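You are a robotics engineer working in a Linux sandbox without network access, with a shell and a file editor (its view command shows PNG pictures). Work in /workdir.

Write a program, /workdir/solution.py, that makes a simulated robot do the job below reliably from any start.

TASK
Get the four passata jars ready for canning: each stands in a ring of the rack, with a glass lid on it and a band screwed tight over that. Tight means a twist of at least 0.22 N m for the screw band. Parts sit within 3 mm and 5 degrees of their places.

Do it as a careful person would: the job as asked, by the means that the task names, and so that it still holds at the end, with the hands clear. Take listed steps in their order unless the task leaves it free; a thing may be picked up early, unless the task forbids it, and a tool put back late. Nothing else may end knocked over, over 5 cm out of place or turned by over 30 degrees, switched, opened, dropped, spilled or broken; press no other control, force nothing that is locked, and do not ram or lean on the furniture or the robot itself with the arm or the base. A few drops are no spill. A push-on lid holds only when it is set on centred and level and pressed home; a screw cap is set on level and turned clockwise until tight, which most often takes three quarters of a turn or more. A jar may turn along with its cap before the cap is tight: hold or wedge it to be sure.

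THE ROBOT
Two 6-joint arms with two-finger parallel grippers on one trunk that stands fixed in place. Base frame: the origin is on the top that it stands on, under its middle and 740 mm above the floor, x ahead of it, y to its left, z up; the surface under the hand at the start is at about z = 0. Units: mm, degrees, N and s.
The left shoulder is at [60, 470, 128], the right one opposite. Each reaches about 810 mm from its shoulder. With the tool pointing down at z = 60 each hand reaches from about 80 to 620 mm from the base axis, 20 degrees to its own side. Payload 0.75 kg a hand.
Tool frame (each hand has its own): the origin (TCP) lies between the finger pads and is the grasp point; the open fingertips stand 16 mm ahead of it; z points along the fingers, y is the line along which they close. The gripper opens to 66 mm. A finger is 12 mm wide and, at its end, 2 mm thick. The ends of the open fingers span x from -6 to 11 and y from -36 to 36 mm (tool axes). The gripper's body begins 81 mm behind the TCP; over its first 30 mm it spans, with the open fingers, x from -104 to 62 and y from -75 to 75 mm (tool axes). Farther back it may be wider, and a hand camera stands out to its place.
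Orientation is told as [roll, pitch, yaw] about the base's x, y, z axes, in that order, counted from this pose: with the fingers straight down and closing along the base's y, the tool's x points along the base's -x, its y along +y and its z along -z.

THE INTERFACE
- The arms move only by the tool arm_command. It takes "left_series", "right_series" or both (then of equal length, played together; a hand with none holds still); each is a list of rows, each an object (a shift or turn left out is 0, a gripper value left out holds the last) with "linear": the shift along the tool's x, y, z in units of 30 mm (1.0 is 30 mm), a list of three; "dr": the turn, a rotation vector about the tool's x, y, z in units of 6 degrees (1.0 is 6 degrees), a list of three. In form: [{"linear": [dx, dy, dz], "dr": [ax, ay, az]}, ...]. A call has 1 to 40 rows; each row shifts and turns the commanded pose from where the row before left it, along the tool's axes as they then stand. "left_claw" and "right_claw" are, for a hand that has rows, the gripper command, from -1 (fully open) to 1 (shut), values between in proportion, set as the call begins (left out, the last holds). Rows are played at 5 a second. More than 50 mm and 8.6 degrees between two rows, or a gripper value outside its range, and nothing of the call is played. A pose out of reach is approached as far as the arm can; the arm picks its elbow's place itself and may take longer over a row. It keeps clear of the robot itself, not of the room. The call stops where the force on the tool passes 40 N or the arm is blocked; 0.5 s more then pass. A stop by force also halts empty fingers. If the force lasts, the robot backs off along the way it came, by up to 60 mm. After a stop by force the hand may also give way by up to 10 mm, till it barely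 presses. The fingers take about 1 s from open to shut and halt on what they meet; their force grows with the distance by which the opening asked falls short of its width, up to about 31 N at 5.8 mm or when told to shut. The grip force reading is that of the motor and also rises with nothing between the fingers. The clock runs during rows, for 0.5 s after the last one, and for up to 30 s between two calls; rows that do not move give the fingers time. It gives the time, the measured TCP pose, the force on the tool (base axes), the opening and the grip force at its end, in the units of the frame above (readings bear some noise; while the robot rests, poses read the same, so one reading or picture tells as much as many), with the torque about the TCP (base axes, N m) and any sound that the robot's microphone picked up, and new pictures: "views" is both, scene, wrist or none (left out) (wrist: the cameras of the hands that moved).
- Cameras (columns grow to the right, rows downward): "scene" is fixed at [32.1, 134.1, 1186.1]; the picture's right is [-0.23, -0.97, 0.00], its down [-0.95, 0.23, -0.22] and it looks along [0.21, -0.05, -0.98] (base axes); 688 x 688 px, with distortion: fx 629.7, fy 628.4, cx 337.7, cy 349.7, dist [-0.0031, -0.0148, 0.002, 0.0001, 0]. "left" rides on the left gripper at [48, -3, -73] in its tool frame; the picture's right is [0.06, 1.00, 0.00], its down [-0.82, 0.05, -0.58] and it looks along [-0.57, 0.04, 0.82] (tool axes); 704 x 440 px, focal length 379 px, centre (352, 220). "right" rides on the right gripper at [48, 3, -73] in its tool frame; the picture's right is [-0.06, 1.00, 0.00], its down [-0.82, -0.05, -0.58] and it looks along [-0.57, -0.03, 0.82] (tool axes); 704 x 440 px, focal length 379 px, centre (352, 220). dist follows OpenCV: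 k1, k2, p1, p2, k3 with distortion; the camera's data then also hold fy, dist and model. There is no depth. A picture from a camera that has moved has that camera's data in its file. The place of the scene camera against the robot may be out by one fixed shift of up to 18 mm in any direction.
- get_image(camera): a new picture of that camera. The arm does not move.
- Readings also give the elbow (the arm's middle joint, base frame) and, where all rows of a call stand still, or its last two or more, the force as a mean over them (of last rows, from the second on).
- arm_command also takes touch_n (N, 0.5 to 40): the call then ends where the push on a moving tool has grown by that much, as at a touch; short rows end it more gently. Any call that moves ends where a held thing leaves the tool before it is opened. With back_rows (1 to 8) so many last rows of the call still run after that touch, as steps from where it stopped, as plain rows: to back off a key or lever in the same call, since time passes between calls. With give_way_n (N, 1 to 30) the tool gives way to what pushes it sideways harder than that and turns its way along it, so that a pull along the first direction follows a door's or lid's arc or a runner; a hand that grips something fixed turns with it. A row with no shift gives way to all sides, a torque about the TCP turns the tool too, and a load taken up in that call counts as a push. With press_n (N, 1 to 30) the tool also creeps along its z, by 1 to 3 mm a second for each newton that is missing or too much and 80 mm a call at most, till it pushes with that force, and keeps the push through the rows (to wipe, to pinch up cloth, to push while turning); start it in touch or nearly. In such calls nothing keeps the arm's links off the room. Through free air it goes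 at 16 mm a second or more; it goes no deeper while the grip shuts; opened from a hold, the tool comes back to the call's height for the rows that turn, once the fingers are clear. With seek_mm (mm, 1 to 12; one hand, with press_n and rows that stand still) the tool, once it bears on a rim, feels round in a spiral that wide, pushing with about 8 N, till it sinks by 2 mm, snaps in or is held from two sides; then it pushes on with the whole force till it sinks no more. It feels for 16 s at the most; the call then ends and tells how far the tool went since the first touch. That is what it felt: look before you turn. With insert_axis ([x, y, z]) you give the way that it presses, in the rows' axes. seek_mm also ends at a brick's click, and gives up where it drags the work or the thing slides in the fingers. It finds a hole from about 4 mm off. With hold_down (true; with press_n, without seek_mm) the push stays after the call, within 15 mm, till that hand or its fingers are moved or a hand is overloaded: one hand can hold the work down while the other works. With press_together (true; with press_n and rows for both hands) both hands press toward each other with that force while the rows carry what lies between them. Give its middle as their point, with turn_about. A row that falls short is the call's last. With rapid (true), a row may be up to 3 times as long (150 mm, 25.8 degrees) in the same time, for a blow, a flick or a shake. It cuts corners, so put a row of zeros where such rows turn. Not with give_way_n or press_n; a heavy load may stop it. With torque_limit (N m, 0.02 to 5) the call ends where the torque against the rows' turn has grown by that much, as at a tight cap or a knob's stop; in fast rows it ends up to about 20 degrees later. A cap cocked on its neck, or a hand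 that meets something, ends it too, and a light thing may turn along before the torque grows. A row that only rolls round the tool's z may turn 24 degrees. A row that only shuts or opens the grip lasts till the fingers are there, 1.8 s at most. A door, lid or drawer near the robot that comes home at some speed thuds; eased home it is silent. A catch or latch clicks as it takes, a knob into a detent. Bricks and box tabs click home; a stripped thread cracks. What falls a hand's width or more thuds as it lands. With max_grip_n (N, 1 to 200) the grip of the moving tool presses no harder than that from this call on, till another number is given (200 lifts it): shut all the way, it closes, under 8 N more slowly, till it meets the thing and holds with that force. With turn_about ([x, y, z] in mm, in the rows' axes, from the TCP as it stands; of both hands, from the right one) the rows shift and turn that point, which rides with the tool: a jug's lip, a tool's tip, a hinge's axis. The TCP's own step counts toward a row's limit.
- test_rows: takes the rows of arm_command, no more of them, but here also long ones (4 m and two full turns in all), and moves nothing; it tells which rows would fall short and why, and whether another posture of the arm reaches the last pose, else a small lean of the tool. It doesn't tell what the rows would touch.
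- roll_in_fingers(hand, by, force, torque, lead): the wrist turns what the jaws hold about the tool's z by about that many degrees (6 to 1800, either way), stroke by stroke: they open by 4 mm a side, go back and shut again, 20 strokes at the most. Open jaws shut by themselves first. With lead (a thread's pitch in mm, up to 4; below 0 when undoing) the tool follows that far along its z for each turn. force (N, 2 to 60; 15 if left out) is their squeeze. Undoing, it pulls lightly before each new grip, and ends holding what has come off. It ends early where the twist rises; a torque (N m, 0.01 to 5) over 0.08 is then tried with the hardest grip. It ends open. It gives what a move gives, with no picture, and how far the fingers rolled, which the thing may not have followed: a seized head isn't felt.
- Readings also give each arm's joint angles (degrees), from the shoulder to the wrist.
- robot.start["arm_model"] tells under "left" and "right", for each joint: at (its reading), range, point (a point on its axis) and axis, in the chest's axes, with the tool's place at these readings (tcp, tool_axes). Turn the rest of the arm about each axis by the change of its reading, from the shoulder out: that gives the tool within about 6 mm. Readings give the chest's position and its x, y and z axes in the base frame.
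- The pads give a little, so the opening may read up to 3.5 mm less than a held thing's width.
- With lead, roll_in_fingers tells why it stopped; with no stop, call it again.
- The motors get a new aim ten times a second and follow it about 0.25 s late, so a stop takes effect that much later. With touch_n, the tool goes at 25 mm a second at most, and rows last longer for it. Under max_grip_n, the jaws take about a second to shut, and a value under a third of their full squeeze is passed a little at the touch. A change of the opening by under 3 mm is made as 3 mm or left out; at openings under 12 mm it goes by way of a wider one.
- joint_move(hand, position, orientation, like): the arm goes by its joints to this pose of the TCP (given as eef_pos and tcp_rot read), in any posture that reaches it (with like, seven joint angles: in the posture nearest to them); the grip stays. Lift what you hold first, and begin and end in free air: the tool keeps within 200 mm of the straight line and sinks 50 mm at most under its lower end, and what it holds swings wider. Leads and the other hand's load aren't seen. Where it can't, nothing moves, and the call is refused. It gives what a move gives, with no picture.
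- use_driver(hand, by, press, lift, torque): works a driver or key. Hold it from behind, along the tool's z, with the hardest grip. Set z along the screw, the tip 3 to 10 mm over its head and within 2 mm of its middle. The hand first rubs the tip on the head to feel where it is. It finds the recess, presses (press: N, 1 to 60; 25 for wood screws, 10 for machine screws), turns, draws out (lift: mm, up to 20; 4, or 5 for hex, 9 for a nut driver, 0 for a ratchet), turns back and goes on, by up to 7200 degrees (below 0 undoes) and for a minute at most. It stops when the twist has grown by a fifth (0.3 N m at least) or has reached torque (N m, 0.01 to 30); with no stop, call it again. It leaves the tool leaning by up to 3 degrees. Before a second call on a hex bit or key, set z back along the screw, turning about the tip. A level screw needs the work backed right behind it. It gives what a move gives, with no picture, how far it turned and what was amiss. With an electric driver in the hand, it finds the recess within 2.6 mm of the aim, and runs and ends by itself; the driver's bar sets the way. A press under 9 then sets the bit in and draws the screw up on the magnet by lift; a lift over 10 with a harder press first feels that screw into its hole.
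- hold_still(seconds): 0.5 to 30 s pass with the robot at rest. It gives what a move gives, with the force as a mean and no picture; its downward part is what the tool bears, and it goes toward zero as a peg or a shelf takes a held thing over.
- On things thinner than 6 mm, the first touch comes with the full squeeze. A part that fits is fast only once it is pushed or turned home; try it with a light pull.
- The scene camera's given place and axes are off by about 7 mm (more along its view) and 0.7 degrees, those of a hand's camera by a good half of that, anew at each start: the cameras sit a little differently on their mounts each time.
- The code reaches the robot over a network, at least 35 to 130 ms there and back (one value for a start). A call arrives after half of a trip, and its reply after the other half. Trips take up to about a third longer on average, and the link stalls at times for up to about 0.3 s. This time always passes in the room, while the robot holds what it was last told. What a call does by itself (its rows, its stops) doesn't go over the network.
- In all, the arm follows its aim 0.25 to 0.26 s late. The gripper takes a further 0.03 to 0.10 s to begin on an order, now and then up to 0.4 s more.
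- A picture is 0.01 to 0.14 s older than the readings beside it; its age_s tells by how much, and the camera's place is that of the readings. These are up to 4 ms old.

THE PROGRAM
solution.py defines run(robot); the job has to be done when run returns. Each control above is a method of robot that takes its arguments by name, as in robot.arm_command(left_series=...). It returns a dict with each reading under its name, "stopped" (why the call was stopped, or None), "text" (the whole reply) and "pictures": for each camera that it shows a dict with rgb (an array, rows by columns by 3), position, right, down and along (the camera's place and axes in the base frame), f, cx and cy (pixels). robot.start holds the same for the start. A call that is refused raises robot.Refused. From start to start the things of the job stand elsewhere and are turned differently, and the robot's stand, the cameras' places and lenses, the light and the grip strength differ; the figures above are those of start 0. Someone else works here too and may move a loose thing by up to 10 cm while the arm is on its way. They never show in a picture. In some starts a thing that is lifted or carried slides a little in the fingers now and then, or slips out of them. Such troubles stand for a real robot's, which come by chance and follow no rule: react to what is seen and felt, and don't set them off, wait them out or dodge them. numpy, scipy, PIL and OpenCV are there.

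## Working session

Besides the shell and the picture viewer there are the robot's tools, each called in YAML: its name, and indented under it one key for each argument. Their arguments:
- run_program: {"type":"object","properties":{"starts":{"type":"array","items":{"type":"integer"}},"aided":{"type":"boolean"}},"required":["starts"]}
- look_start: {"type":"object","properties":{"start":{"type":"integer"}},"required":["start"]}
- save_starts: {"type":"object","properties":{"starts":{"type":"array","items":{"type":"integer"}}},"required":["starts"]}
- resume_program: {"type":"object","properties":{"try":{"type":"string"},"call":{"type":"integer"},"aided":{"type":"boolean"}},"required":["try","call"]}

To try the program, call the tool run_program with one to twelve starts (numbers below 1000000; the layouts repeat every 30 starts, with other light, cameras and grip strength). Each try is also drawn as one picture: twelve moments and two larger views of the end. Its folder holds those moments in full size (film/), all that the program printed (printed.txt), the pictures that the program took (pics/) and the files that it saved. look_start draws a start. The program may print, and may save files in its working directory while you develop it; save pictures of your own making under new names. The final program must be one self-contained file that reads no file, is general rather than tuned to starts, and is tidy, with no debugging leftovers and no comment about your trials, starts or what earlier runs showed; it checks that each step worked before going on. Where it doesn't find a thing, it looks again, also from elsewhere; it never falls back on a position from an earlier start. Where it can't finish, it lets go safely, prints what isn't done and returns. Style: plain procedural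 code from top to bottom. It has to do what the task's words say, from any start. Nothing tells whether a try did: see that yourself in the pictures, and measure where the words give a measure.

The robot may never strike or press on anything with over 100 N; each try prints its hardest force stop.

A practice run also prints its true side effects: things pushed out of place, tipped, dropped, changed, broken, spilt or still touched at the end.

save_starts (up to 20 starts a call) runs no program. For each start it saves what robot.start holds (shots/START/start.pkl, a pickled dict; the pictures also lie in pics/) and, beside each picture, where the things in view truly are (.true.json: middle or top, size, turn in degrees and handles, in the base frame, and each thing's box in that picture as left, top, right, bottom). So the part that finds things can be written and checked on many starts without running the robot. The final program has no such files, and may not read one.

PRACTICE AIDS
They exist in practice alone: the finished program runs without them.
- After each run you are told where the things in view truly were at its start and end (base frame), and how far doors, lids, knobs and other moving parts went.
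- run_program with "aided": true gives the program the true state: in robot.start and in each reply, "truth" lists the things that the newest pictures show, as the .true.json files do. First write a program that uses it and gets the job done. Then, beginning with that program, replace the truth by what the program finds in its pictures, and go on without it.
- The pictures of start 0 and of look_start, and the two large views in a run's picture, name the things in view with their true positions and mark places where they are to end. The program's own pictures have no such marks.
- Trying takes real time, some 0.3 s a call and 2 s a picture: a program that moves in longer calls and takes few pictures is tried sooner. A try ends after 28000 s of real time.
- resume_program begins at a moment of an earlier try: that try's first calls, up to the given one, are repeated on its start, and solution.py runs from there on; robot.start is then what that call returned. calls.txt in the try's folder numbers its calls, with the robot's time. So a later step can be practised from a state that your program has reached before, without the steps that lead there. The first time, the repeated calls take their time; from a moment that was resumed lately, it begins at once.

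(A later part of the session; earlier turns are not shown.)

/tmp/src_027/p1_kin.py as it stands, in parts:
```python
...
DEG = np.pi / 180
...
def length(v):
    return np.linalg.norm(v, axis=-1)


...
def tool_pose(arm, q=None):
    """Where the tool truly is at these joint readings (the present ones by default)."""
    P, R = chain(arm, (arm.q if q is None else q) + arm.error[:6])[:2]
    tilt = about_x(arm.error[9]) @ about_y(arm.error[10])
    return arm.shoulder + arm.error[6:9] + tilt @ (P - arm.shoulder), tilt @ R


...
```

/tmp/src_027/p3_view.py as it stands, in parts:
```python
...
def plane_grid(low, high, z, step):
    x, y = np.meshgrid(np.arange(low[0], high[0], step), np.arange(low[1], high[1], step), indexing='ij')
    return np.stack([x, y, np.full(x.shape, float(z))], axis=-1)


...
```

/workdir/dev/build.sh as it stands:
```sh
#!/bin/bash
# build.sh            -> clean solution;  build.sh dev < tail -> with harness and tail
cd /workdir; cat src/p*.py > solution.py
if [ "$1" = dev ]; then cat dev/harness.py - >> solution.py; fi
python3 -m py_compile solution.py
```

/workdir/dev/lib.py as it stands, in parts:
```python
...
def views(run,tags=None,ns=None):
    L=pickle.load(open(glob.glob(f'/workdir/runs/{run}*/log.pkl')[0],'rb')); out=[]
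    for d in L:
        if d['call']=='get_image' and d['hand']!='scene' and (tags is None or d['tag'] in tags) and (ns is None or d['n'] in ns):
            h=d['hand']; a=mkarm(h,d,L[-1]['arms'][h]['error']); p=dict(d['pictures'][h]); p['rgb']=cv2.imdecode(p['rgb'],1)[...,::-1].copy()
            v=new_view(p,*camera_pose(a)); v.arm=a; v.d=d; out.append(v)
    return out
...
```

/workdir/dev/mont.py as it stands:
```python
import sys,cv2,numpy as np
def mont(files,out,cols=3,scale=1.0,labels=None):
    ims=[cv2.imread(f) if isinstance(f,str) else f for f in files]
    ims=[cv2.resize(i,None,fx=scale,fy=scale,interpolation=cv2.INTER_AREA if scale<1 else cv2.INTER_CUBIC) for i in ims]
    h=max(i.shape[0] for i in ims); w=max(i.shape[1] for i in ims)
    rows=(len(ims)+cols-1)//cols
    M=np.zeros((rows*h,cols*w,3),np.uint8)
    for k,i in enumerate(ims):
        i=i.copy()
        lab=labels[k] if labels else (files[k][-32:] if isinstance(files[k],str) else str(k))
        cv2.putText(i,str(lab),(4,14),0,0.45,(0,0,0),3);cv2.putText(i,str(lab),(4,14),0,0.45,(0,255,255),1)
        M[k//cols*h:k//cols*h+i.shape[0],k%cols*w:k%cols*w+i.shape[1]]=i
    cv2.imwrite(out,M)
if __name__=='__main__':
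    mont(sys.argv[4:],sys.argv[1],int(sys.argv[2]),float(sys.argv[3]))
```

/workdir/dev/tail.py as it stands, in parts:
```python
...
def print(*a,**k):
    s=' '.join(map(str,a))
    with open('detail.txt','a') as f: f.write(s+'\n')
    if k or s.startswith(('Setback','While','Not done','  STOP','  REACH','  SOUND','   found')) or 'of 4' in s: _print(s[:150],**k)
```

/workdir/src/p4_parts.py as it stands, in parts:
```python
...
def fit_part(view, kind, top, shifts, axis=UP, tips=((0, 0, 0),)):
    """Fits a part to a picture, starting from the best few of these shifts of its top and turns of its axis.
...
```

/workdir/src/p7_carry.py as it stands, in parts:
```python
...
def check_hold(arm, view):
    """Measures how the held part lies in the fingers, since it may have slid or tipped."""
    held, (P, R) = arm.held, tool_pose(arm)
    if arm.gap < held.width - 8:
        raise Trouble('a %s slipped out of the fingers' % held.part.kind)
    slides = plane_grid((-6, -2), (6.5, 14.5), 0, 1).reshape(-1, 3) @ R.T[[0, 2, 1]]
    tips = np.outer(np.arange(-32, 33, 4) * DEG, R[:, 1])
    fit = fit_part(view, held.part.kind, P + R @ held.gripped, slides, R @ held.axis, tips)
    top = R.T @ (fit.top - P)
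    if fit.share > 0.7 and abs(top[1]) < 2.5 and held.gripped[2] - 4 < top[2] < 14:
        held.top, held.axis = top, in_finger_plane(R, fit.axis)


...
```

```bash
cd /workdir; cat src/p8_job.py src/p9_run.py; cat dev/tail.py dev/harness.py
```

```text
# ---------------------------------------------------------------- the job

STROKE = 280 * DEG
TIGHT_TWIST = 0.33
SEATED = {'lid': LID_ON, 'band': BAND_ON}


def turning_axes(arm, top):
    """The hand upright, wound back for a whole clockwise stroke."""
    return hand_axes(arm, top, -STROKE / 2)


def screwing_arm(arms, table, jar, spot):
    """The arm that can screw a band down on a jar at this spot, or None."""
    arm, top = min(arms, key=lambda arm: length(arm.shoulder - spot)), at_height(spot, BAND_DOWN)
    turns = [hand_axes(arm, top, roll) for roll in np.linspace(-STROKE / 2, STROKE / 2, 15)]
    swept = np.vstack([top + hand_outline(66) @ R.T for R in turns])
    fits = all(reaches(arm, top + z * UP, turns[0]) for z in (0, 65)) and clearance(swept, obstacles(table, jar)) > 14
    return arm if fits else None


def plan_meeting(arms, table, jar, spot):
    """Where a jar from this spot can hang in one hand while the other takes its body from the side, or None."""
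    upper = min(arms, key=lambda arm: length(arm.shoulder - spot))
    holder, columns = arms[upper is arms[0]], obstacles(table, jar)
    for height in range(45, 190, 20):
        for draw in (0, 0.1, 0.2):
            top = at_height(spot + draw * (upper.shoulder - spot), BAND_DOWN + height)
            foot = np.vstack([at_height(p, height) + circle(PART_RADIUS, 8) for p in (top, (top + spot) / 2)])
            if not reaches(upper, top, turning_axes(upper, top)) or clearance(foot, columns) < 18:
                continue
            for swing in np.array([0, 12, -12, 24, -24]) * DEG:
                R = hand_axes(holder, top, swing, 95 * DEG)
                path = [joints_for(holder, top + R @ [0, 0, -back] - 61 * UP, R) for back in (150, 100, 50, 0)]
                if all(q is not None and -93 * DEG < q[4] < -25 * DEG and q[2] > 35 * DEG for q in path) \
                        and path_clearance(holder, path, columns) > 22:
                    return SimpleNamespace(upper=upper, holder=holder, top=top, axes=R, waiting=path[0])
    return None


def loose_plan(arms, table, jar, spot, kind):
    """The best plan for bringing a loose lid or band onto a jar at this spot, or None."""
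    top = at_height(spot, SEATED[kind])
    loose = [part for part in table.parts if part.kind == kind and part.stage == 'loose']
    plans = (plan_carry(arms, table, part, top, 70, jar) for part in sorted(loose, key=lambda p: length(p.place - top)))
    return next((plan for plan in plans if plan), None)


def workable(arms, table, jar, spot):
    """Whether all that is left to do to a jar can be done with it standing at this spot."""
    wanted = {'open': ('lid', 'band'), 'placed': ('lid', 'band'), 'lidded': ('band',)}.get(jar.stage, ())
    return screwing_arm(arms, table, jar, spot) and plan_meeting(arms, table, jar, spot) \
        and all(loose_plan(arms, table, jar, spot, kind) for kind in wanted)


def bring_to_station(arms, table, jar):
    """Carries a jar to a free spot between the arms, if possible one from which it may wander a little."""
    spots, room = free_spots(table, jar)
    reach = np.sort([length((spots - arm.shoulder)[:, :2]) for arm in arms], axis=0)
    cost = reach[1] + 2 * np.maximum(reach[0] - 490, 0) - 2 * np.minimum(room, 45)
    for play_round in (circle(9, 4), np.zeros((1, 3))):
        for spot in spots[np.argsort(cost)][:150]:
            plan = all(workable(arms, table, jar, spot + off) for off in play_round) \
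                and plan_carry(arms, table, jar, at_height(spot, jar.height), 65)
            if plan:
                take(arms, table, plan)
                put_on_table(plan.arm, table, spot, plan.put)
                jar.stage = 'placed' if jar.stage == 'open' else jar.stage
                return
    raise Trouble('there is no spot to work on a jar')


def sight_jar(arm, table, jar, R):
    """Measures a jar past what the hand holds, from side after side until one picture is clear."""
    fits = []
    for view in look_past(arm, table, at_height(jar.place, SEATED[arm.held.part.kind]), R):
        fits += filter(None, [measure(view, jar)])
        if fits and fits[-1].share > 0.8:
            break
    if not fits:
        raise Trouble('a jar is not where it was', jar)
    jar.place = max(fits, key=lambda fit: fit.share).top


def lay_on(arm, table, jar, R):
    """Brings the held lid or band down onto a jar. Where it catches on the rim, it is tried a little aside."""
    kind, aside = arm.held.part.kind, np.zeros(3)
    for attempt in range(5):
        sight_jar(arm, table, jar, R)
        if kind == 'lid' and head_on(arm.lens, arm.held.top, arm.held.axis):
            raise Trouble('a lid has tipped in the fingers')
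        over, leaning = lower(arm, jar.place + (SEATED[kind] - jar.height) * UP + aside, R, 14 if kind == 'lid' else 22)
        tips_on_rim = (arm.held.top - [2, 0, 16]) @ arm.held.axis - (LID_ON - HEIGHTS['jar']) if kind == 'lid' else 0
        if length(leaning) > 4.5 * DEG:
            aside += leaning / length(leaning) * (1.2 if kind == 'lid' else -1.2)
        elif not -3.5 < over < max(5, tips_on_rim + 2):
            aside = R @ circle(1.3, 4)[attempt % 4]
        else:
            return
        lift(arm, 45)
    raise Trouble('a %s does not go on its jar' % kind, jar)


def sits_well(fit, jar, kind):
    """Whether a measured lid or band lies level on this jar, and as low as it should."""
    low = -4 < fit.top[2] - SEATED[kind] < 3
    return low and length((fit.top - jar.place)[:2]) < 15 and length(fit.axis[:2]) < 4 * DEG


def put_on(arms, table, jar, kind):
    """Lays a lid or a band on a jar and checks how it sits. One that lies there askew is laid on anew."""
    plan = loose_plan(arms, table, jar, jar.place, kind)
    if plan is None:
        raise Trouble('no %s can be brought to a jar' % kind)
    arm, part = plan.arm, plan.part
    if not sits_well(approach(arms, arm, table, part, plan.take), jar, kind):
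        grip(arm, part, hold_for(part), plan.take)
        lift(arm, 25)
        lay_on(arm, table, jar, plan.put)
        let_go(arm)
        if not sits_well(approach(arms, arm, table, part, plan.put), jar, kind):
            raise Trouble('a %s sits askew' % kind)
    table.parts = [p for p in table.parts if p is not part]
    jar.kind, jar.place, jar.height = kind, part.place, SEATED[kind]
    jar.stage = 'lidded' if kind == 'lid' else 'banded'


def turned_path(arm, angle, sink=0.0):
    """Turns the tool clockwise about the upright axis of what it holds."""
    P, R = tool_pose(arm)
    top = P + R @ arm.held.top
    turns = [(about_z(-t * angle), t * sink) for t in np.linspace(0, 1, int(abs(angle) / (8 * DEG)) + 2)[1:]]
    path = [joints_for(arm, top + turn @ (P - top) - down * UP, turn @ R) for turn, down in turns]
    if any(q is None for q in path):
        raise Trouble('the %s wrist cannot turn further' % arm.name)
    return path


def screw_down(arms, table, jar):
    """Turns the band in whole strokes until it has sunk onto the lid, or the jar only turns along."""
    arm = screwing_arm(arms, table, jar, jar.place)
    for stroke in range(5):
        R = turning_axes(arm, jar.place)
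        approach(arms, arm, table, jar, R)
        jar.height = np.clip(jar.place[2], BAND_DOWN, BAND_ON)
        if stroke >= 3 and jar.height < BAND_DOWN + 2:
            break
        grip(arm, jar, HOLDS['band'], R)
        arm.load = -8.0
        move(arm, [arm.q])
        move(arm, turned_path(arm, STROKE, 1.5))
        let_go(arm)
    jar.stage = 'screwed'


def twist_tight(arm):
    """Turns on in small steps until the wrists feel enough twist twice, or plenty once. Returns whether they did."""
    goal, twists = arm.q.copy(), [0.0]
    while goal[5] < 150 * DEG and arm.gap > HOLDS['band'].narrowest + 1:
        goal[5] += (1.5 if twists[-1] > 0.16 else 4) * DEG
        if not follow(arm, [goal]):
            break
        twists.append(arm.twist)
        if sorted(twists)[-2] > TIGHT_TWIST or twists[-1] > 1.4 * TIGHT_TWIST:
            return True
    return False


def raised_hand_pose(arm):
    """The resting pose with the wrist bent upwards, from which the hand is brought in level."""
    return resting_pose(arm) * [1, 1, 1, 1, 0, 1] + [0, 0, 0, 0, -30 * DEG, 0]


def round_hand(arm, table):
    """The obstacles, with a column round this arm's hand."""
    return np.vstack([obstacles(table), (*tool_pose(arm)[0][:2], 120, 600)])


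def withdraw_holder(holder, upper, table):
    """Opens the level hand, draws it back from the jar and returns it to its resting pose."""
    set_fingers(holder, 66)
    P, R = tool_pose(holder)
    for back in np.arange(150 - (tool_pose(upper)[0] - P) @ R[:, 2], 10, -15):
        if joints_for(holder, P - back * R[:, 2], R) is not None:
            move(holder, line_path(holder, P - back * R[:, 2], R, 20))
            break
    travel(holder, raised_hand_pose(holder), round_hand(upper, table))
    swing_to(holder, resting_pose(holder))


def hold_body(holder):
    set_fingers(holder, 0)
    if not HOLDS['body'].narrowest < holder.gap < HOLDS['body'].widest:
        raise Trouble('the holding hand does not have its jar')


def tighten(arms, table, jar):
    """One hand lifts the jar by its band, the other holds its body, and the band is twisted tight."""
    meeting = plan_meeting(arms, table, jar, jar.place)
    upper, holder, R = meeting.upper, meeting.holder, turning_axes(meeting.upper, jar.place)
    approach(arms, upper, table, jar, R)
    grip(upper, jar, HOLDS['band'], R)
    spot = jar.place
    lift(upper, meeting.top[2] - spot[2])
    settle(upper, *held_pose(upper, meeting.top, R))
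    swing_to(holder, raised_hand_pose(holder))
    travel(holder, meeting.waiting, round_hand(upper, table))
    set_fingers(upper, 0)
    check_hold(upper, hand_view(upper))
    P, hanging = tool_pose(upper)
    body = P + hanging @ (upper.held.top - 61 * upper.held.axis)
    step_to(holder, body - 50 * meeting.axes[:, 2], meeting.axes, 20)
    settle(holder, body - 4 * meeting.axes[:, 2], meeting.axes)
    for attempt in range(4):
        hold_body(holder)
        if attempt:
            let_go(upper)
            go_to(upper, table, look_point(jar.place, R), R)
            look_at(upper, jar)
            grip(upper, jar, HOLDS['band'], R)
            lift(upper, 0)
        if twist_tight(upper):
            break
    else:
        raise Trouble('a band does not get tight')
    jar.stage, jar.height = 'tight', BAND_DOWN
    move(upper, [upper.q])
    withdraw_holder(holder, upper, table)
    move(upper, line_path(upper, tool_pose(upper)[0] + at_height(spot - meeting.top, 0)))
    lower(upper, at_height(spot, BAND_DOWN), tool_pose(upper)[1], 24)
    let_go(upper)
    jar.place[2] = jar.height


# ---------------------------------------------------------------- filling the rack

def ring_top(table, ring):
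    return at_height(table.rack + about_z(table.yaw) @ RING_PLACES[ring], PLATE_TOP + BAND_DOWN)


def racked_jars(table):
    return [part for part in table.parts if part.stage == 'racked']


def stands_in_ring(view, table, jar):
    """Whether a picture from afar shows that a jar is still in its ring."""
    jar.place = ring_top(table, jar.ring)
    fit = fit_part(view, 'band', jar.place, level_shifts(5))
    return fit.share > 0.5 and length(fit.top - jar.place) < 10


def rack_evidence(view, table):
    """1 where the holes in a picture lie as expected, -1 where it speaks against the rack's place, else 0."""
    dots = hole_centres(view, table.rack) - table.rack
    index = dots[length(dots) < RACK_RADIUS] @ about_z(table.yaw)[:, :2] / HOLE_PITCH
    fitting = np.sum(length(wrapped(index - 0.5, 1)) * HOLE_PITCH < 3)
    if fitting >= max(4, 0.6 * len(index)):
        return 1
    rim = project(view, at_height(table.rack, PLATE_TOP) + circle(RACK_RADIUS - 12, 60)[None])
    return -1 if len(index) - fitting >= 5 or sample(table_likeness(colours(view)), rim).sum() > 8 else 0


def follow_rack(view, table):
    """Keeps the rack's place up to date, since it may be pushed. Returns whether the picture shows where it is."""
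    for near in [table.rack] + rack_candidates(view):
        seen = see_rack(view, near, table.yaw)
        if seen is not None:
            axes, rack = view.axes @ seen.axes, at_height(view.position + view.axes @ seen.middle, 0)
            turn = wrapped(np.arctan2(axes[1, 0], axes[0, 0]) - table.yaw, np.pi / 2)
            if length(rack - table.rack) + 65 * abs(turn) > 3:
                table.rack, table.yaw = rack, table.yaw + turn
            return True
    return rack_evidence(view, table) > 0


def check_rack(arms, table):
    """Looks at the rack and the jars in it again. A jar that is not in its ring has to be put back."""
    arm, other = sorted(arms, key=lambda arm: length(arm.shoulder - table.rack))
    park(other, table)
    unseen = racked_jars(table)
    full = len(unseen) == 4
    for view in views_of(arm, table, table.rack + 15 * len(unseen) * UP, 6):
        if follow_rack(view, table) or full:
            unseen = [jar for jar in unseen if not stands_in_ring(view, table, jar)]
            if not unseen:
                return
    for jar in unseen:
        jar.stage, jar.ring = 'tight', None
    raise Trouble('the rack or a jar in it is not where it was', *unseen)


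def stand_in_ring(arms, table, jar):
    """Carries a closed jar into the free ring that is hardest to reach."""
    def reach(ring):
        return min(length(ring_top(table, ring) - arm.shoulder) for arm in arms)

    check_rack(arms, table)
    free = sorted(set(range(4)) - {part.ring for part in table.parts}, key=reach, reverse=True)
    plans = ((ring, plan_carry(arms, table, jar, ring_top(table, ring), 120)) for ring in free)
    ring, plan = next(((ring, plan) for ring, plan in plans if plan), (None, None))
    if plan is None:
        raise Trouble('no free ring can be reached')
    arm = plan.arm
    take(arms, table, plan)
    top = ring_top(table, ring)
    go_to(arm, table, *held_pose(arm, top + 120 * UP, plan.put))
    if rack_evidence(hand_view(arm), table) < 0:
        raise Trouble('the rack is not where it was')
    for aside in [np.zeros(3), *circle(3, 5)]:
        over, leaning = lower(arm, top + aside, plan.put, 42)
        if abs(over) < 4 and length(leaning) < 6 * DEG:
            break
    else:
        raise Trouble('a jar does not go into its ring')
    let_go(arm)
    approach(arms, arm, table, jar, plan.put)
    if length((jar.place - top)[:2]) > 3 or abs(jar.place - top)[2] > 3.5:
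        raise Trouble('a jar does not stand in its ring')
    jar.stage, jar.ring = 'racked', ring


# ---------------------------------------------------------------- after a step that went wrong

SWIVEL_FORCE = 7.0


def put_back(arm, table):
    """Stands what a hand carries on a roomy spot nearby."""
    held, lean = arm.held, -np.arcsin(arm.held.axis[0])
    spots, room = free_spots(table, held.part)
    cost = length(spots - at_height(held.part.place, 0)) - 4 * np.minimum(room, 60)
    for least_room in (20, 4):
        for spot in spots[np.argsort(cost)]:
            put = stance(arm, held.hold, at_height(spot, held.part.height), lean, obstacles(table), 65, True)
            if put and put.room > least_room:
                put_on_table(arm, table, spot, put.axes)
                return
    raise Trouble('there is no spot to put a %s down' % held.part.kind)


def empty_hand(arm, table, lost):
    """Lets go of what a hand holds, safely. A part that has slipped out of it is added to the lost ones."""
    held = arm.held
    set_fingers(arm, 66 if held is None else 0)
    if held is not None and arm.gap < held.width - 8:
        held.part.place, held.part.lifted = at_height(tool_pose(arm)[0], held.part.height), False
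        lost.append(held.part)
        arm.held, arm.load = None, 0.0
        set_fingers(arm, 66)
    elif held is not None and held.part.lifted:
        put_back(arm, table)
    elif held is not None:
        let_go(arm)


def set_down_here(arm):
    """Lowers what a hand holds straight down until it bears on something, and lets go."""
    P = tool_pose(arm)[0]
    for z in np.arange(P[2], 0, -6):
        if not follow(arm, line_path(arm, at_height(P, z), speed=4)) or tool_pose(arm)[0][2] > z + 7:
            break
    let_go(arm)


def tipping_way(jar):
    """Where the pinched point of a lying jar goes as the jar is tipped up: its foot first slides, then stays."""
    under, angles = HOLDS[jar.kind].under, np.arange(0, 91, 3) * DEG
    up = (jar.height - under) * np.sin(angles) + PART_RADIUS * np.cos(angles)
    out = (jar.height - under) * np.cos(angles) - PART_RADIUS * np.sin(angles)
    return at_height(jar.place, 0) + np.outer(up, UP) + np.outer(np.minimum(out - 45, 0) - under, jar.lying)


def tipping_poses(jar, lean, turn):
    """The turn of a hand across a lying jar, and its places: for a look, then for tipping the jar up."""
    R = about_z(np.arctan2(jar.lying[1], jar.lying[0]) + turn) @ about_y(-lean) @ FINGERS_DOWN
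    look = jar.place - 50 * jar.lying + R @ [20, 0, -100]
    return R, np.vstack([look, tipping_way(jar) - R @ [1, 0, HOLDS[jar.kind].ahead]])


def plan_tipping(arms, table, jar):
    """The arm, and the lean and turn of its hand, that can tip a lying jar up."""
    for lean in LEANS:
        for arm in arms:
            for turn in (np.pi, 0):
                R, points = tipping_poses(jar, lean, turn)
                hull = np.vstack([P + hand_outline(66) @ R.T for P in points])
                if all(reaches(arm, P, R) for P in points) and clearance(hull, obstacles(table, jar)) > 2:
                    return arm, lean, turn
    raise Trouble('a fallen jar cannot be reached')


def stand_up(arms, table, jar):
    """Tips a fallen jar up on its foot, pinching its top so lightly that it swivels between the fingers."""
    hold, (arm, lean, turn) = HOLDS[jar.kind], plan_tipping(arms, table, jar)
    park(arms[arm is arms[0]], table)
    R, points = tipping_poses(jar, lean, turn)
    go_to(arm, table, points[0], R)
    fit = fit_lying([hand_view(arm)], jar.place - (jar.height - PASSATA_MIDDLE) * jar.lying, jar.kind == 'band')
    if fit.score < 0.5 or fit.axis @ jar.lying < 0.9:
        raise Trouble('a fallen jar is not where it was', jar)
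    jar.place, jar.lying = fit.top, fit.axis
    R, points = tipping_poses(jar, lean, turn)
    step_to(arm, points[1] - 55 * R[:, 2], R)
    settle(arm, points[1], R)
    set_fingers(arm, 0, SWIVEL_FORCE)
    if not hold.narrowest < arm.gap < hold.widest:
        let_go(arm)
        raise Trouble('the fingers missed a fallen jar', jar)
    way = [joints_for(arm, P, R) for P in points[2:]]
    if any(q is None for q in way) or not follow(arm, way):
        let_go(arm)
        raise Trouble('a fallen jar did not come up', jar)
    set_fingers(arm, 0)
    jar.place, jar.lying = at_height(tipping_way(jar)[-1], jar.height), None
    note_hold(arm, jar, hold, UP)
    check_hold(arm, hand_view(arm))
    if length((R @ arm.held.axis)[:2]) > 6 * DEG:
        lift(arm, 10)
        lower(arm, jar.place, R, 14)
    let_go(arm)
    approach(arms, arm, table, jar, R)


def recover(arms, table, lost):
    """Brings both hands back to rest, empty, and looks for the lost parts. Returns whether that worked."""
    for attempt in range(6):
        try:
            for arm, other in (arms, arms[::-1]):
                if arm.q[4] < 0:
                    withdraw_holder(arm, other, table)
            for arm in sorted(arms, key=lambda arm: arm.held is not None):
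                if attempt >= 4 and arm.held is not None:
                    set_down_here(arm)
                empty_hand(arm, table, lost)
                park(arm, table)
            while lost:
                find_again(arms, table, lost[-1])
                lost.pop()
            return True
        except (Trouble, arms[0].robot.Refused) as trouble:
            print('While clearing the hands:', trouble.args[0])
    return False


# ---------------------------------------------------------------- the whole job

NEEDS = {'open': 'has no lid', 'placed': 'has no lid', 'lidded': 'has no band', 'banded': 'has a loose band',
         'screwed': 'has a band that is not tight', 'tight': 'is closed but not in the rack'}


def next_jar(table):
    """The jar to go on with: one that is begun, else the nearest to the middle; troublesome ones last."""
    jars = [part for part in table.parts if part.stage in NEEDS and part.setbacks < 6]
    return min(jars, key=lambda jar: (jar.setbacks // 3, jar.stage == 'open', length(jar.place[:2] - (150, 0))),
               default=None)


def advance(arms, table, jar):
    """Does the next step for a jar."""
    if jar.lying is not None:
        stand_up(arms, table, jar)
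    elif jar.stage == 'tight':
        stand_in_ring(arms, table, jar)
    elif jar.stage == 'open' or not workable(arms, table, jar, jar.place):
        bring_to_station(arms, table, jar)
    elif jar.stage in ('placed', 'lidded'):
        put_on(arms, table, jar, 'lid' if jar.stage == 'placed' else 'band')
    elif jar.stage == 'banded':
        screw_down(arms, table, jar)
    else:
        tighten(arms, table, jar)


def work(arms, table):
    """Does every step that can be done with the known parts, and ends with a look at the rack."""
    while (jar := next_jar(table)) is not None:
        jar.setbacks += 1
        advance(arms, table, jar)
        jar.setbacks -= 1
    check_rack(arms, table)


def report(table):
    print('%d of 4 jars stand closed in the rack.' % len(racked_jars(table)))
    for part in table.parts:
        if part.stage in NEEDS:
            print('Not done: a jar', NEEDS[part.stage] if part.lying is None else 'lies on its side')
    for kind, count in missing_parts(table).items():
        if count > 0:
            print('Not done: %d of the %ss could not be found' % (count, kind))


def run(robot):
    arms = [new_arm(robot, name) for name in ('left', 'right')]
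    table = SimpleNamespace(surveys=0, parts=[], backdrop=[], taken=[], rack=None, yaw=0.0)
    lost = []
    for _ in range(40):
        if not recover(arms, table, lost):
            break
        try:
            if table.surveys == 0:
                calibrate(arms, table)
            if next_jar(table) is None and len(racked_jars(table)) < 4:
                if table.surveys == 3:
                    break
                survey(arms, table)
            work(arms, table)
            if len(racked_jars(table)) == 4:
                break
        except (Trouble, robot.Refused) as trouble:
            print('Setback:', trouble.args[0])
            lost = list(trouble.args[1:])
    recover(arms, table, [])
    report(table)
def wrapf(name,after=None,before=None):
    f=globals()[name]
    def g(*a,**k):
        if before: before(*a,**k)
        r=f(*a,**k)
        if after: after(r,*a,**k)
        return r
    globals()[name]=g
def fm(x): return np.round(x,1).tolist()
def _m(r,v,p):
    note(kind=p.kind,place=p.place.copy())
    if r is None or r.share<0.85 or length(r.axis[:2])>2*DEG: print('   measure',DEV.n-1,p.kind,p.stage,fm(p.place),r and (fm(r.axis[:2]/DEG),float(round(r.share,2))))
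wrapf('measure',_m)
def _h0(a,v): DEV.h=(a.held.top,a.held.axis)
def _h(r,a,v):
    note(htop=a.held.top,haxis=a.held.axis)
    if a.held.top is DEV.h[0]: print('   hold unsure',DEV.n-1,a.held.part.kind)
    elif length(a.held.top-DEV.h[0])>2.5 or length(a.held.axis-DEV.h[1])>3*DEG: print('   hold',DEV.n-1,a.held.part.kind,fm(a.held.top-DEV.h[0]),'%.1f'%((a.held.axis-DEV.h[1])[0]/DEG))
wrapf('check_hold',_h,_h0)
def _l(r,a,top,R,rise):
    P,R=tool_pose(a); print('   lower',DEV.n-1,a.held.part.kind,'over %.1f lean %.1f'%(r[0],length(r[1])/DEG),'off',fm((R.T@(P+R@a.held.top-top))[:2]),'Fz',DEV.last[a.name+'_contact_force'][2])
wrapf('lower',_l)
wrapf('lift',lambda r,a,by:by==25 and print('   take',a.name[0],a.held.part.kind,'lean %.0f'%(-a.held.axis[0]/DEG),'gap',a.gap))
wrapf('follow_rack',lambda r,v,t:r or print('   rack unseen',DEV.n-1))
wrapf('find_again',lambda r,arms,t,p:print('   found again',p.kind,fm(p.place),p.lying is not None and 'lying',any(q is p for q in t.parts),'t',DEV.time,tstr(truth_near(p.place))),lambda *a:setattr(DEV,'tag','find'))
wrapf('calibrate',None,lambda *a:setattr(DEV,'tag','cal'))
wrapf('stand_up',lambda r,a,t,jar:print('   found standing',fm(jar.place),tstr(truth_near(jar.place))))
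wrapf('survey',lambda r,a,table:print('t',DEV.time,*['%s%.1f'%(p.kind[0],p.score) for p in table.parts],len(table.backdrop)),lambda *a:setattr(DEV,'tag','survey'))
wrapf('advance',lambda r,a,t,jar:print('t',DEV.time,'call',DEV.n,jar.stage,fm(jar.place)),lambda a,t,jar:setattr(DEV,'tag',jar.stage))
_tt=twist_tight
def twist_tight(arm):
    n=len(LOG); r=_tt(arm); print('   twist',r,[(d['right_ft_torque'][2],d['left_ft_torque'][2]) for d in LOG[n:]][-5:],len(LOG)-n,arm.gap); return r
run=guarded(run)
_print=print
def print(*a,**k):
    s=' '.join(map(str,a))
    with open('detail.txt','a') as f: f.write(s+'\n')
    if k or s.startswith(('Setback','While','Not done','  STOP','  REACH','  SOUND','   found')) or 'of 4' in s: _print(s[:150],**k)


# ================= dev harness
import pickle, time, traceback, sys
np.set_printoptions(precision=2,suppress=True,linewidth=170)
LOG=[]; ARMS=[]; DEV=SimpleNamespace(tag='',truth=[],time=0,last=None,n=0)
def note(**kw): LOG[-1].update(kw)
class Spy:
    def __init__(s,robot): s._r=robot; s.start=robot.start; s.Refused=robot.Refused; s._keep('start',{},robot.start)
    def _keep(s,name,kw,r):
        d={k:v for k,v in r.items() if k!='pictures'}
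        d['pictures']={c:{a:(cv2.imencode('.png',b[...,::-1])[1] if a=='rgb' else b) for a,b in p.items()} for c,p in (r.get('pictures') or {}).items()}
        f=sys._getframe(2); st=[]
        while f and len(st)<9: st.append(f.f_code.co_name); f=f.f_back
        d.update(call=name,n=DEV.n,kw={k:v for k,v in kw.items() if 'series' not in k},hand=kw.get('hand') or kw.get('camera') or ('left' if 'left_series' in kw else 'right'),tag=DEV.tag,stack=st,
                 arms={a.name:dict(q=a.q.copy(),error=a.error.copy(),lens=a.lens,lens_axes=a.lens_axes,bias=a.bias.copy(),load=a.load,held=a.held and a.held.part.kind,opening=a.opening) for a in ARMS})
        LOG.append(d); DEV.n+=1
        if r.get('truth'): DEV.truth=r['truth']
        if 'time' in r: DEV.time=r['time']
        if name!='get_image': DEV.last=r
        if r.get('stopped'): print('  STOP t',DEV.time,'call',DEV.n-1,st[:6],r['stopped'][:160])
        if 'out of reach' in r.get('text',''): print('  REACH t',DEV.time,'call',DEV.n-1,st[2:7],[l[-110:] for l in r['text'].split('\n') if 'out of reach' in l])
        snd=[l for l in r.get('text','').split('\n') if 'sound' in l.lower() or 'microphone' in l.lower()]
        if snd: print('  SOUND t',DEV.time,snd)
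    def __getattr__(s,name):
        def call(**kw):
            r=getattr(s._r,name)(**kw); s._keep(name,kw,r); return r
        return call
_new_arm=new_arm
def new_arm(robot,name):
    a=_new_arm(robot,name); ARMS.append(a); return a
_follow=follow
def follow(arm,path,**o):
    q0=arm.q.copy(); ok=_follow(arm,path,**o)
    prev=np.array([q0]+list(path)); d=np.diff(prev,axis=0); lead=np.zeros(6)
    for x in d: lead=np.where(abs(x)>1e-4,np.clip(x/5e-4,-1,1),lead)
    note(goal=path[-1],q=arm.q.copy(),lead=lead,dq=path[-1]-q0,tau=joint_loads(arm,path[-1])); return ok
def guarded(fn):
    def run(robot):
        try: fn(Spy(robot))
        except BaseException: traceback.print_exc(file=sys.stdout)
        finally: pickle.dump(LOG,open('log.pkl','wb'))
    return run
def truth_near(p,r=45,kinds=('jar','lid','band')):
    return [t for t in DEV.truth if any(k in t['name'] for k in kinds) and length(np.array(t['centre'][:2])-p[:2])<r]
def tstr(T): return ' | '.join('%s %s y%d t%d %s'%(t['name'].split()[-1],[int(v) for v in t['centre']],t['yaw'],t['tilt'],[int(v) for v in t['foot_top_z']]) for t in T)
```

```bash
cd /workdir; cat dev/edit.py; python3 - <<'E'
import sys; sys.path.insert(0,'dev')
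p='src/p7_carry.py'; s=open(p).read()
s=s.replace("slides = plane_grid((-6, -2), (6.5, 14.5), 0, 1)","slides = plane_grid((-6, -6), (6.5, 14.5), 0, 1)")
s=s.replace("""    top = R.T @ (fit.top - P)
    if fit.share > 0.7 and abs(top[1]) < 2.5 and held.gripped[2] - 4 < top[2] < 14:
""","""    top, pushed_up = R.T @ (fit.top - P), 9 if fit.share > 0.9 else 4
    if fit.share > 0.7 and abs(top[1]) < 2.5 and held.gripped[2] - pushed_up < top[2] < 14:
""")
open(p,'w').write(s)
E
diff /tmp/src_027/p7_carry.py src/p7_carry.py; cat dev/lib.py | head -60; grep -c "hold unsure" runs/027*/detail.txt 2>/dev/null; ls runs | tail -20
```

```text
def sub(path,pairs):
    s=open(path).read()
    for a,b in pairs:
        assert s.count(a)==1,(path,a,s.count(a))
        s=s.replace(a,b)
    open(path,'w').write(s)
def between(path,start,end,new):
    s=open(path).read(); a=s.index(start); b=s.index(end,a) if end else len(s)
    open(path,'w').write(s[:a]+new+s[b:])
219c219
<     slides = plane_grid((-6, -2), (6.5, 14.5), 0, 1).reshape(-1, 3) @ R.T[[0, 2, 1]]
---
>     slides = plane_grid((-6, -6), (6.5, 14.5), 0, 1).reshape(-1, 3) @ R.T[[0, 2, 1]]
222,223c222,223
<     top = R.T @ (fit.top - P)
<     if fit.share > 0.7 and abs(top[1]) < 2.5 and held.gripped[2] - 4 < top[2] < 14:
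---
>     top, pushed_up = R.T @ (fit.top - P), 9 if fit.share > 0.9 else 4
>     if fit.share > 0.7 and abs(top[1]) < 2.5 and held.gripped[2] - pushed_up < top[2] < 14:
import glob,pickle,json,sys,time
exec(''.join(open(f).read() for f in sorted(glob.glob('/workdir/src/p*.py'))))
np.set_printoptions(precision=2,suppress=True,linewidth=170)
sys.path.insert(0,'/workdir/dev')
from mont import mont
from lay import things as true_things
def shot(s): return pickle.load(open(f'/workdir/shots/{s}/start.pkl','rb'))
def load(run):
    L=pickle.load(open(glob.glob(f'/workdir/runs/{run}*/log.pkl')[0],'rb'))
    for d in L:
        for c,p in d.get('pictures',{}).items(): p['rgb']=cv2.imdecode(p['rgb'],1)[...,::-1].copy()
    return L
def pview(p): return new_view(p,np.array(p['position'],float),picture_axes(p))
def mkarm(h,d,err=None):
    s=1 if h=='right' else -1; a=d['arms'][h]
    return SimpleNamespace(name=h,sign=s,shoulder=np.array([60.,-470*s,128]),q=a['q'],error=a['error'] if err is None else err,lens=a['lens'],lens_axes=a['lens_axes'],load=0,bias=np.zeros(6),opening=a.get('opening',66),held=None)
def views(run,tags=None,ns=None):
    L=pickle.load(open(glob.glob(f'/workdir/runs/{run}*/log.pkl')[0],'rb')); out=[]
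    for d in L:
        if d['call']=='get_image' and d['hand']!='scene' and (tags is None or d['tag'] in tags) and (ns is None or d['n'] in ns):
            h=d['hand']; a=mkarm(h,d,L[-1]['arms'][h]['error']); p=dict(d['pictures'][h]); p['rgb']=cv2.imdecode(p['rgb'],1)[...,::-1].copy()
            v=new_view(p,*camera_pose(a)); v.arm=a; v.d=d; out.append(v)
    return out
def bgr(v): return v.rgb[...,::-1].astype(np.uint8).copy()
def all_truth(V):
    T=[]
    for v in V:
        for t in v.d.get('truth',[]):
            if not any(length(np.array(t['centre'])-u['centre'])<5 for u in T): T.append(t)
    return T
def rigid(A,B):
    a,b=A.mean(0),B.mean(0); H=(A-a).T@(B-b); th=np.arctan2(H[0,1]-H[1,0],H[0,0]+H[1,1]); R=about_z(th)[:2,:2]
    return R,b-R@a,th
runs/027_start39/detail.txt:0
runs/027_start46/detail.txt:0
runs/027_start48/detail.txt:2
runs/027_start51/detail.txt:0
runs/027_start52/detail.txt:0
runs/027_start53/detail.txt:4
runs/027_start54/detail.txt:0
runs/027_start55/detail.txt:0
runs/027_start56/detail.txt:0
runs/027_start57/detail.txt:0
runs/027_start58/detail.txt:0
runs/027_start59/detail.txt:0
025_start38
025_start40
025_start41
025_start43
025_start44
026_start30
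027_start39
027_start46
027_start48
027_start51
027_start52
027_start53
027_start54
027_start55
027_start56
027_start57
027_start58
027_start59
028_start52
029_start52
```

```bash
cd /workdir; cat > dev/t10.py <<'E'
from lib import *
import multiprocessing as mp
def one(run):
    V=[v for v in views(run) if 'htop' in v.d]
    out=[];prev=None;n=0
    for v in V:
        a=v.arm; kind=v.d['arms'][a.name]['held']
        if prev is None or prev.d['arms'][prev.arm.name]['held']!=kind or v.d['n']-prev.d['n']>9 or prev.arm.name!=a.name:
            gripped=v.d['htop']; top,axis=v.d['htop'],v.d['haxis']
        a.gap=50
        a.held=SimpleNamespace(part=SimpleNamespace(kind=kind),width=50,gripped=gripped,top=top,axis=axis)
        check_hold(a,v); n+=1
        dt,da=a.held.top-v.d['htop'],length(a.held.axis-v.d['haxis'])/DEG
        if length(dt)>0.8 or da>1.5: out.append((run,v.d['n'],kind,np.round(dt,1),round(da,1),a.held.top is top))
        top,axis=v.d['htop'],v.d['haxis']; prev=v
    return n,out
if __name__=='__main__':
    runs=[g.split('/')[-1] for g in sorted(glob.glob('/workdir/runs/027*'))]
    with mp.Pool(4) as p:
        for n,out in p.imap(one,runs):
            print(n)
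            for o in out: print('  ',o)
E
cd dev; nproc; time python3 t10.py
```

```text
2
85
88
91
84
85
93
   ('027_start53', 182, 'band', array([ 2.3,  0.5, -3.8]), np.float64(9.4), False)
   ('027_start53', 185, 'band', array([ 2.3,  0.5, -3.8]), np.float64(9.7), False)
   ('027_start53', 190, 'band', array([ 2.3,  0.5, -3.6]), np.float64(10.0), False)
   ('027_start53', 192, 'band', array([ 2.7,  0.8, -6.1]), np.float64(2.1), False)
93
84
88
84
84
84
real	0m31.906s
user	0m48.596s
sys	0m7.093s
```

```bash
cd /workdir; grep -B4 -A4 "hold unsure" runs/027_start48/detail.txt; grep -B4 -A4 "hold unsure" runs/027_start53/detail.txt
```

```text
   hold 167 band [0.9, 0.1, -3.8] 0.1
   measure 167 lid lidded [159.0, -3.5, 103.6] ([-0.2, 0.0], 0.78)
   hold 179 band [-2.1, 0.4, -0.1] -6.6
   lower 179 band over 2.9 lean 5.2 off [-3.9, 0.6] Fz 3.9
   hold unsure 182 band
   measure 182 lid lidded [159.3, -5.4, 103.4] ([0.1, 0.1], 0.78)
   hold unsure 194 band
   lower 194 band over 1.1 lean 0.4 off [-1.1, 0.0] Fz 5.4
t 415.7 call 200 banded [156.6, -3.6, 109.1]
t 541.1 call 245 screwed [155.1, -10.3, 102.7]
   twist True [(0.42, -0.39), (0.2, -0.22), (0.23, -0.24), (0.41, -0.38)] 4 53.2
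   take r band lean 0 gap 53.2
   measure 167 lid lidded [159.7, -3.8, 103.7] ([-0.2, 0.1], 0.8)
   hold 179 band [-2.4, -0.1, 0.2] -8.8
   lower 179 band over -2.6 lean 8.7 off [-4.7, 0.2] Fz 3.3
   hold unsure 182 band
   hold unsure 185 band
   hold unsure 190 band
   hold unsure 192 band
   lower 192 band over -3.3 lean 0.8 off [-2.4, 0.8] Fz 1.5
t 411.6 call 198 banded [157.5, 1.0, 108.9]
t 530.7 call 239 screwed [159.7, 1.5, 103.6]
   twist True [(-0.32, 0.41), (-0.28, 0.3), (-0.29, 0.35), (-0.27, 0.36), (-0.49, 0.54)] 7 51.6
```

```bash
cd /workdir/dev; cat > t11.py <<'E'
from lib import *
V=[v for v in views('027_start48',ns=range(160,200)) if 'htop' in v.d]
ims=[]
for v in V:
    a=v.arm; P,R=tool_pose(a)
    slides = plane_grid((-6, -6), (6.5, 14.5), 0, 1).reshape(-1, 3) @ R.T[[0, 2, 1]]
    tips = np.outer(np.arange(-32, 33, 4) * DEG, R[:, 1])
    fit=fit_part(v,'band',P+R@np.array([1,0,-2.]),slides,R@v.d['haxis'],tips)
    print(v.d['n'],v.d['htop'],v.d['haxis'],'fit',R.T@(fit.top-P),R.T@fit.axis,round(fit.share,2))
E
python3 t11.py
```

```text
167 [ 1.68  0.05 -4.73] [-0.  0. -1.] fit [ 1.68  0.06 -4.71] [-0.    0.01 -1.  ] 1.0
169 [ 1.65  0.06 -4.78] [-0.  0. -1.] fit [ 1.64  0.06 -4.77] [-0.    0.01 -1.  ] 1.0
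172 [ 1.65  0.03 -4.65] [ 0.  0. -1.] fit [ 1.65  0.02 -4.66] [ 0.    0.01 -1.  ] 1.0
177 [ 1.7   0.06 -4.77] [-0.  0. -1.] fit [ 1.71  0.04 -4.84] [-0.    0.01 -1.  ] 0.99
179 [-0.4   0.49 -4.9 ] [-0.12  0.   -0.99] fit [-0.38  0.48 -4.96] [-0.12  0.03 -0.99] 0.99
182 [-0.4   0.49 -4.9 ] [-0.12  0.   -0.99] fit [-0.29  0.49 -5.16] [-0.12  0.03 -0.99] 0.96
184 [-0.45  0.43 -4.86] [-0.12  0.   -0.99] fit [-0.45  0.44 -4.89] [-0.12  0.03 -0.99] 0.99
187 [-0.47  0.47 -4.85] [-0.12  0.   -0.99] fit [-0.44  0.46 -4.91] [-0.12  0.03 -0.99] 0.97
192 [-0.42  0.49 -4.89] [-0.12  0.   -0.99] fit [-0.43  0.49 -4.9 ] [-0.12  0.03 -0.99] 0.97
194 [-0.42  0.49 -4.89] [-0.12  0.   -0.99] fit [-0.51  0.38 -4.95] [-0.12  0.02 -0.99] 1.0
```

```bash
cd /workdir; dev/build.sh dev < dev/tail.py; rm -rf /tmp/src_030; cp -r src /tmp/src_030; df -h /workdir | tail -1
```

```text
/dev/vda        252G   13G   69G  16% /
```

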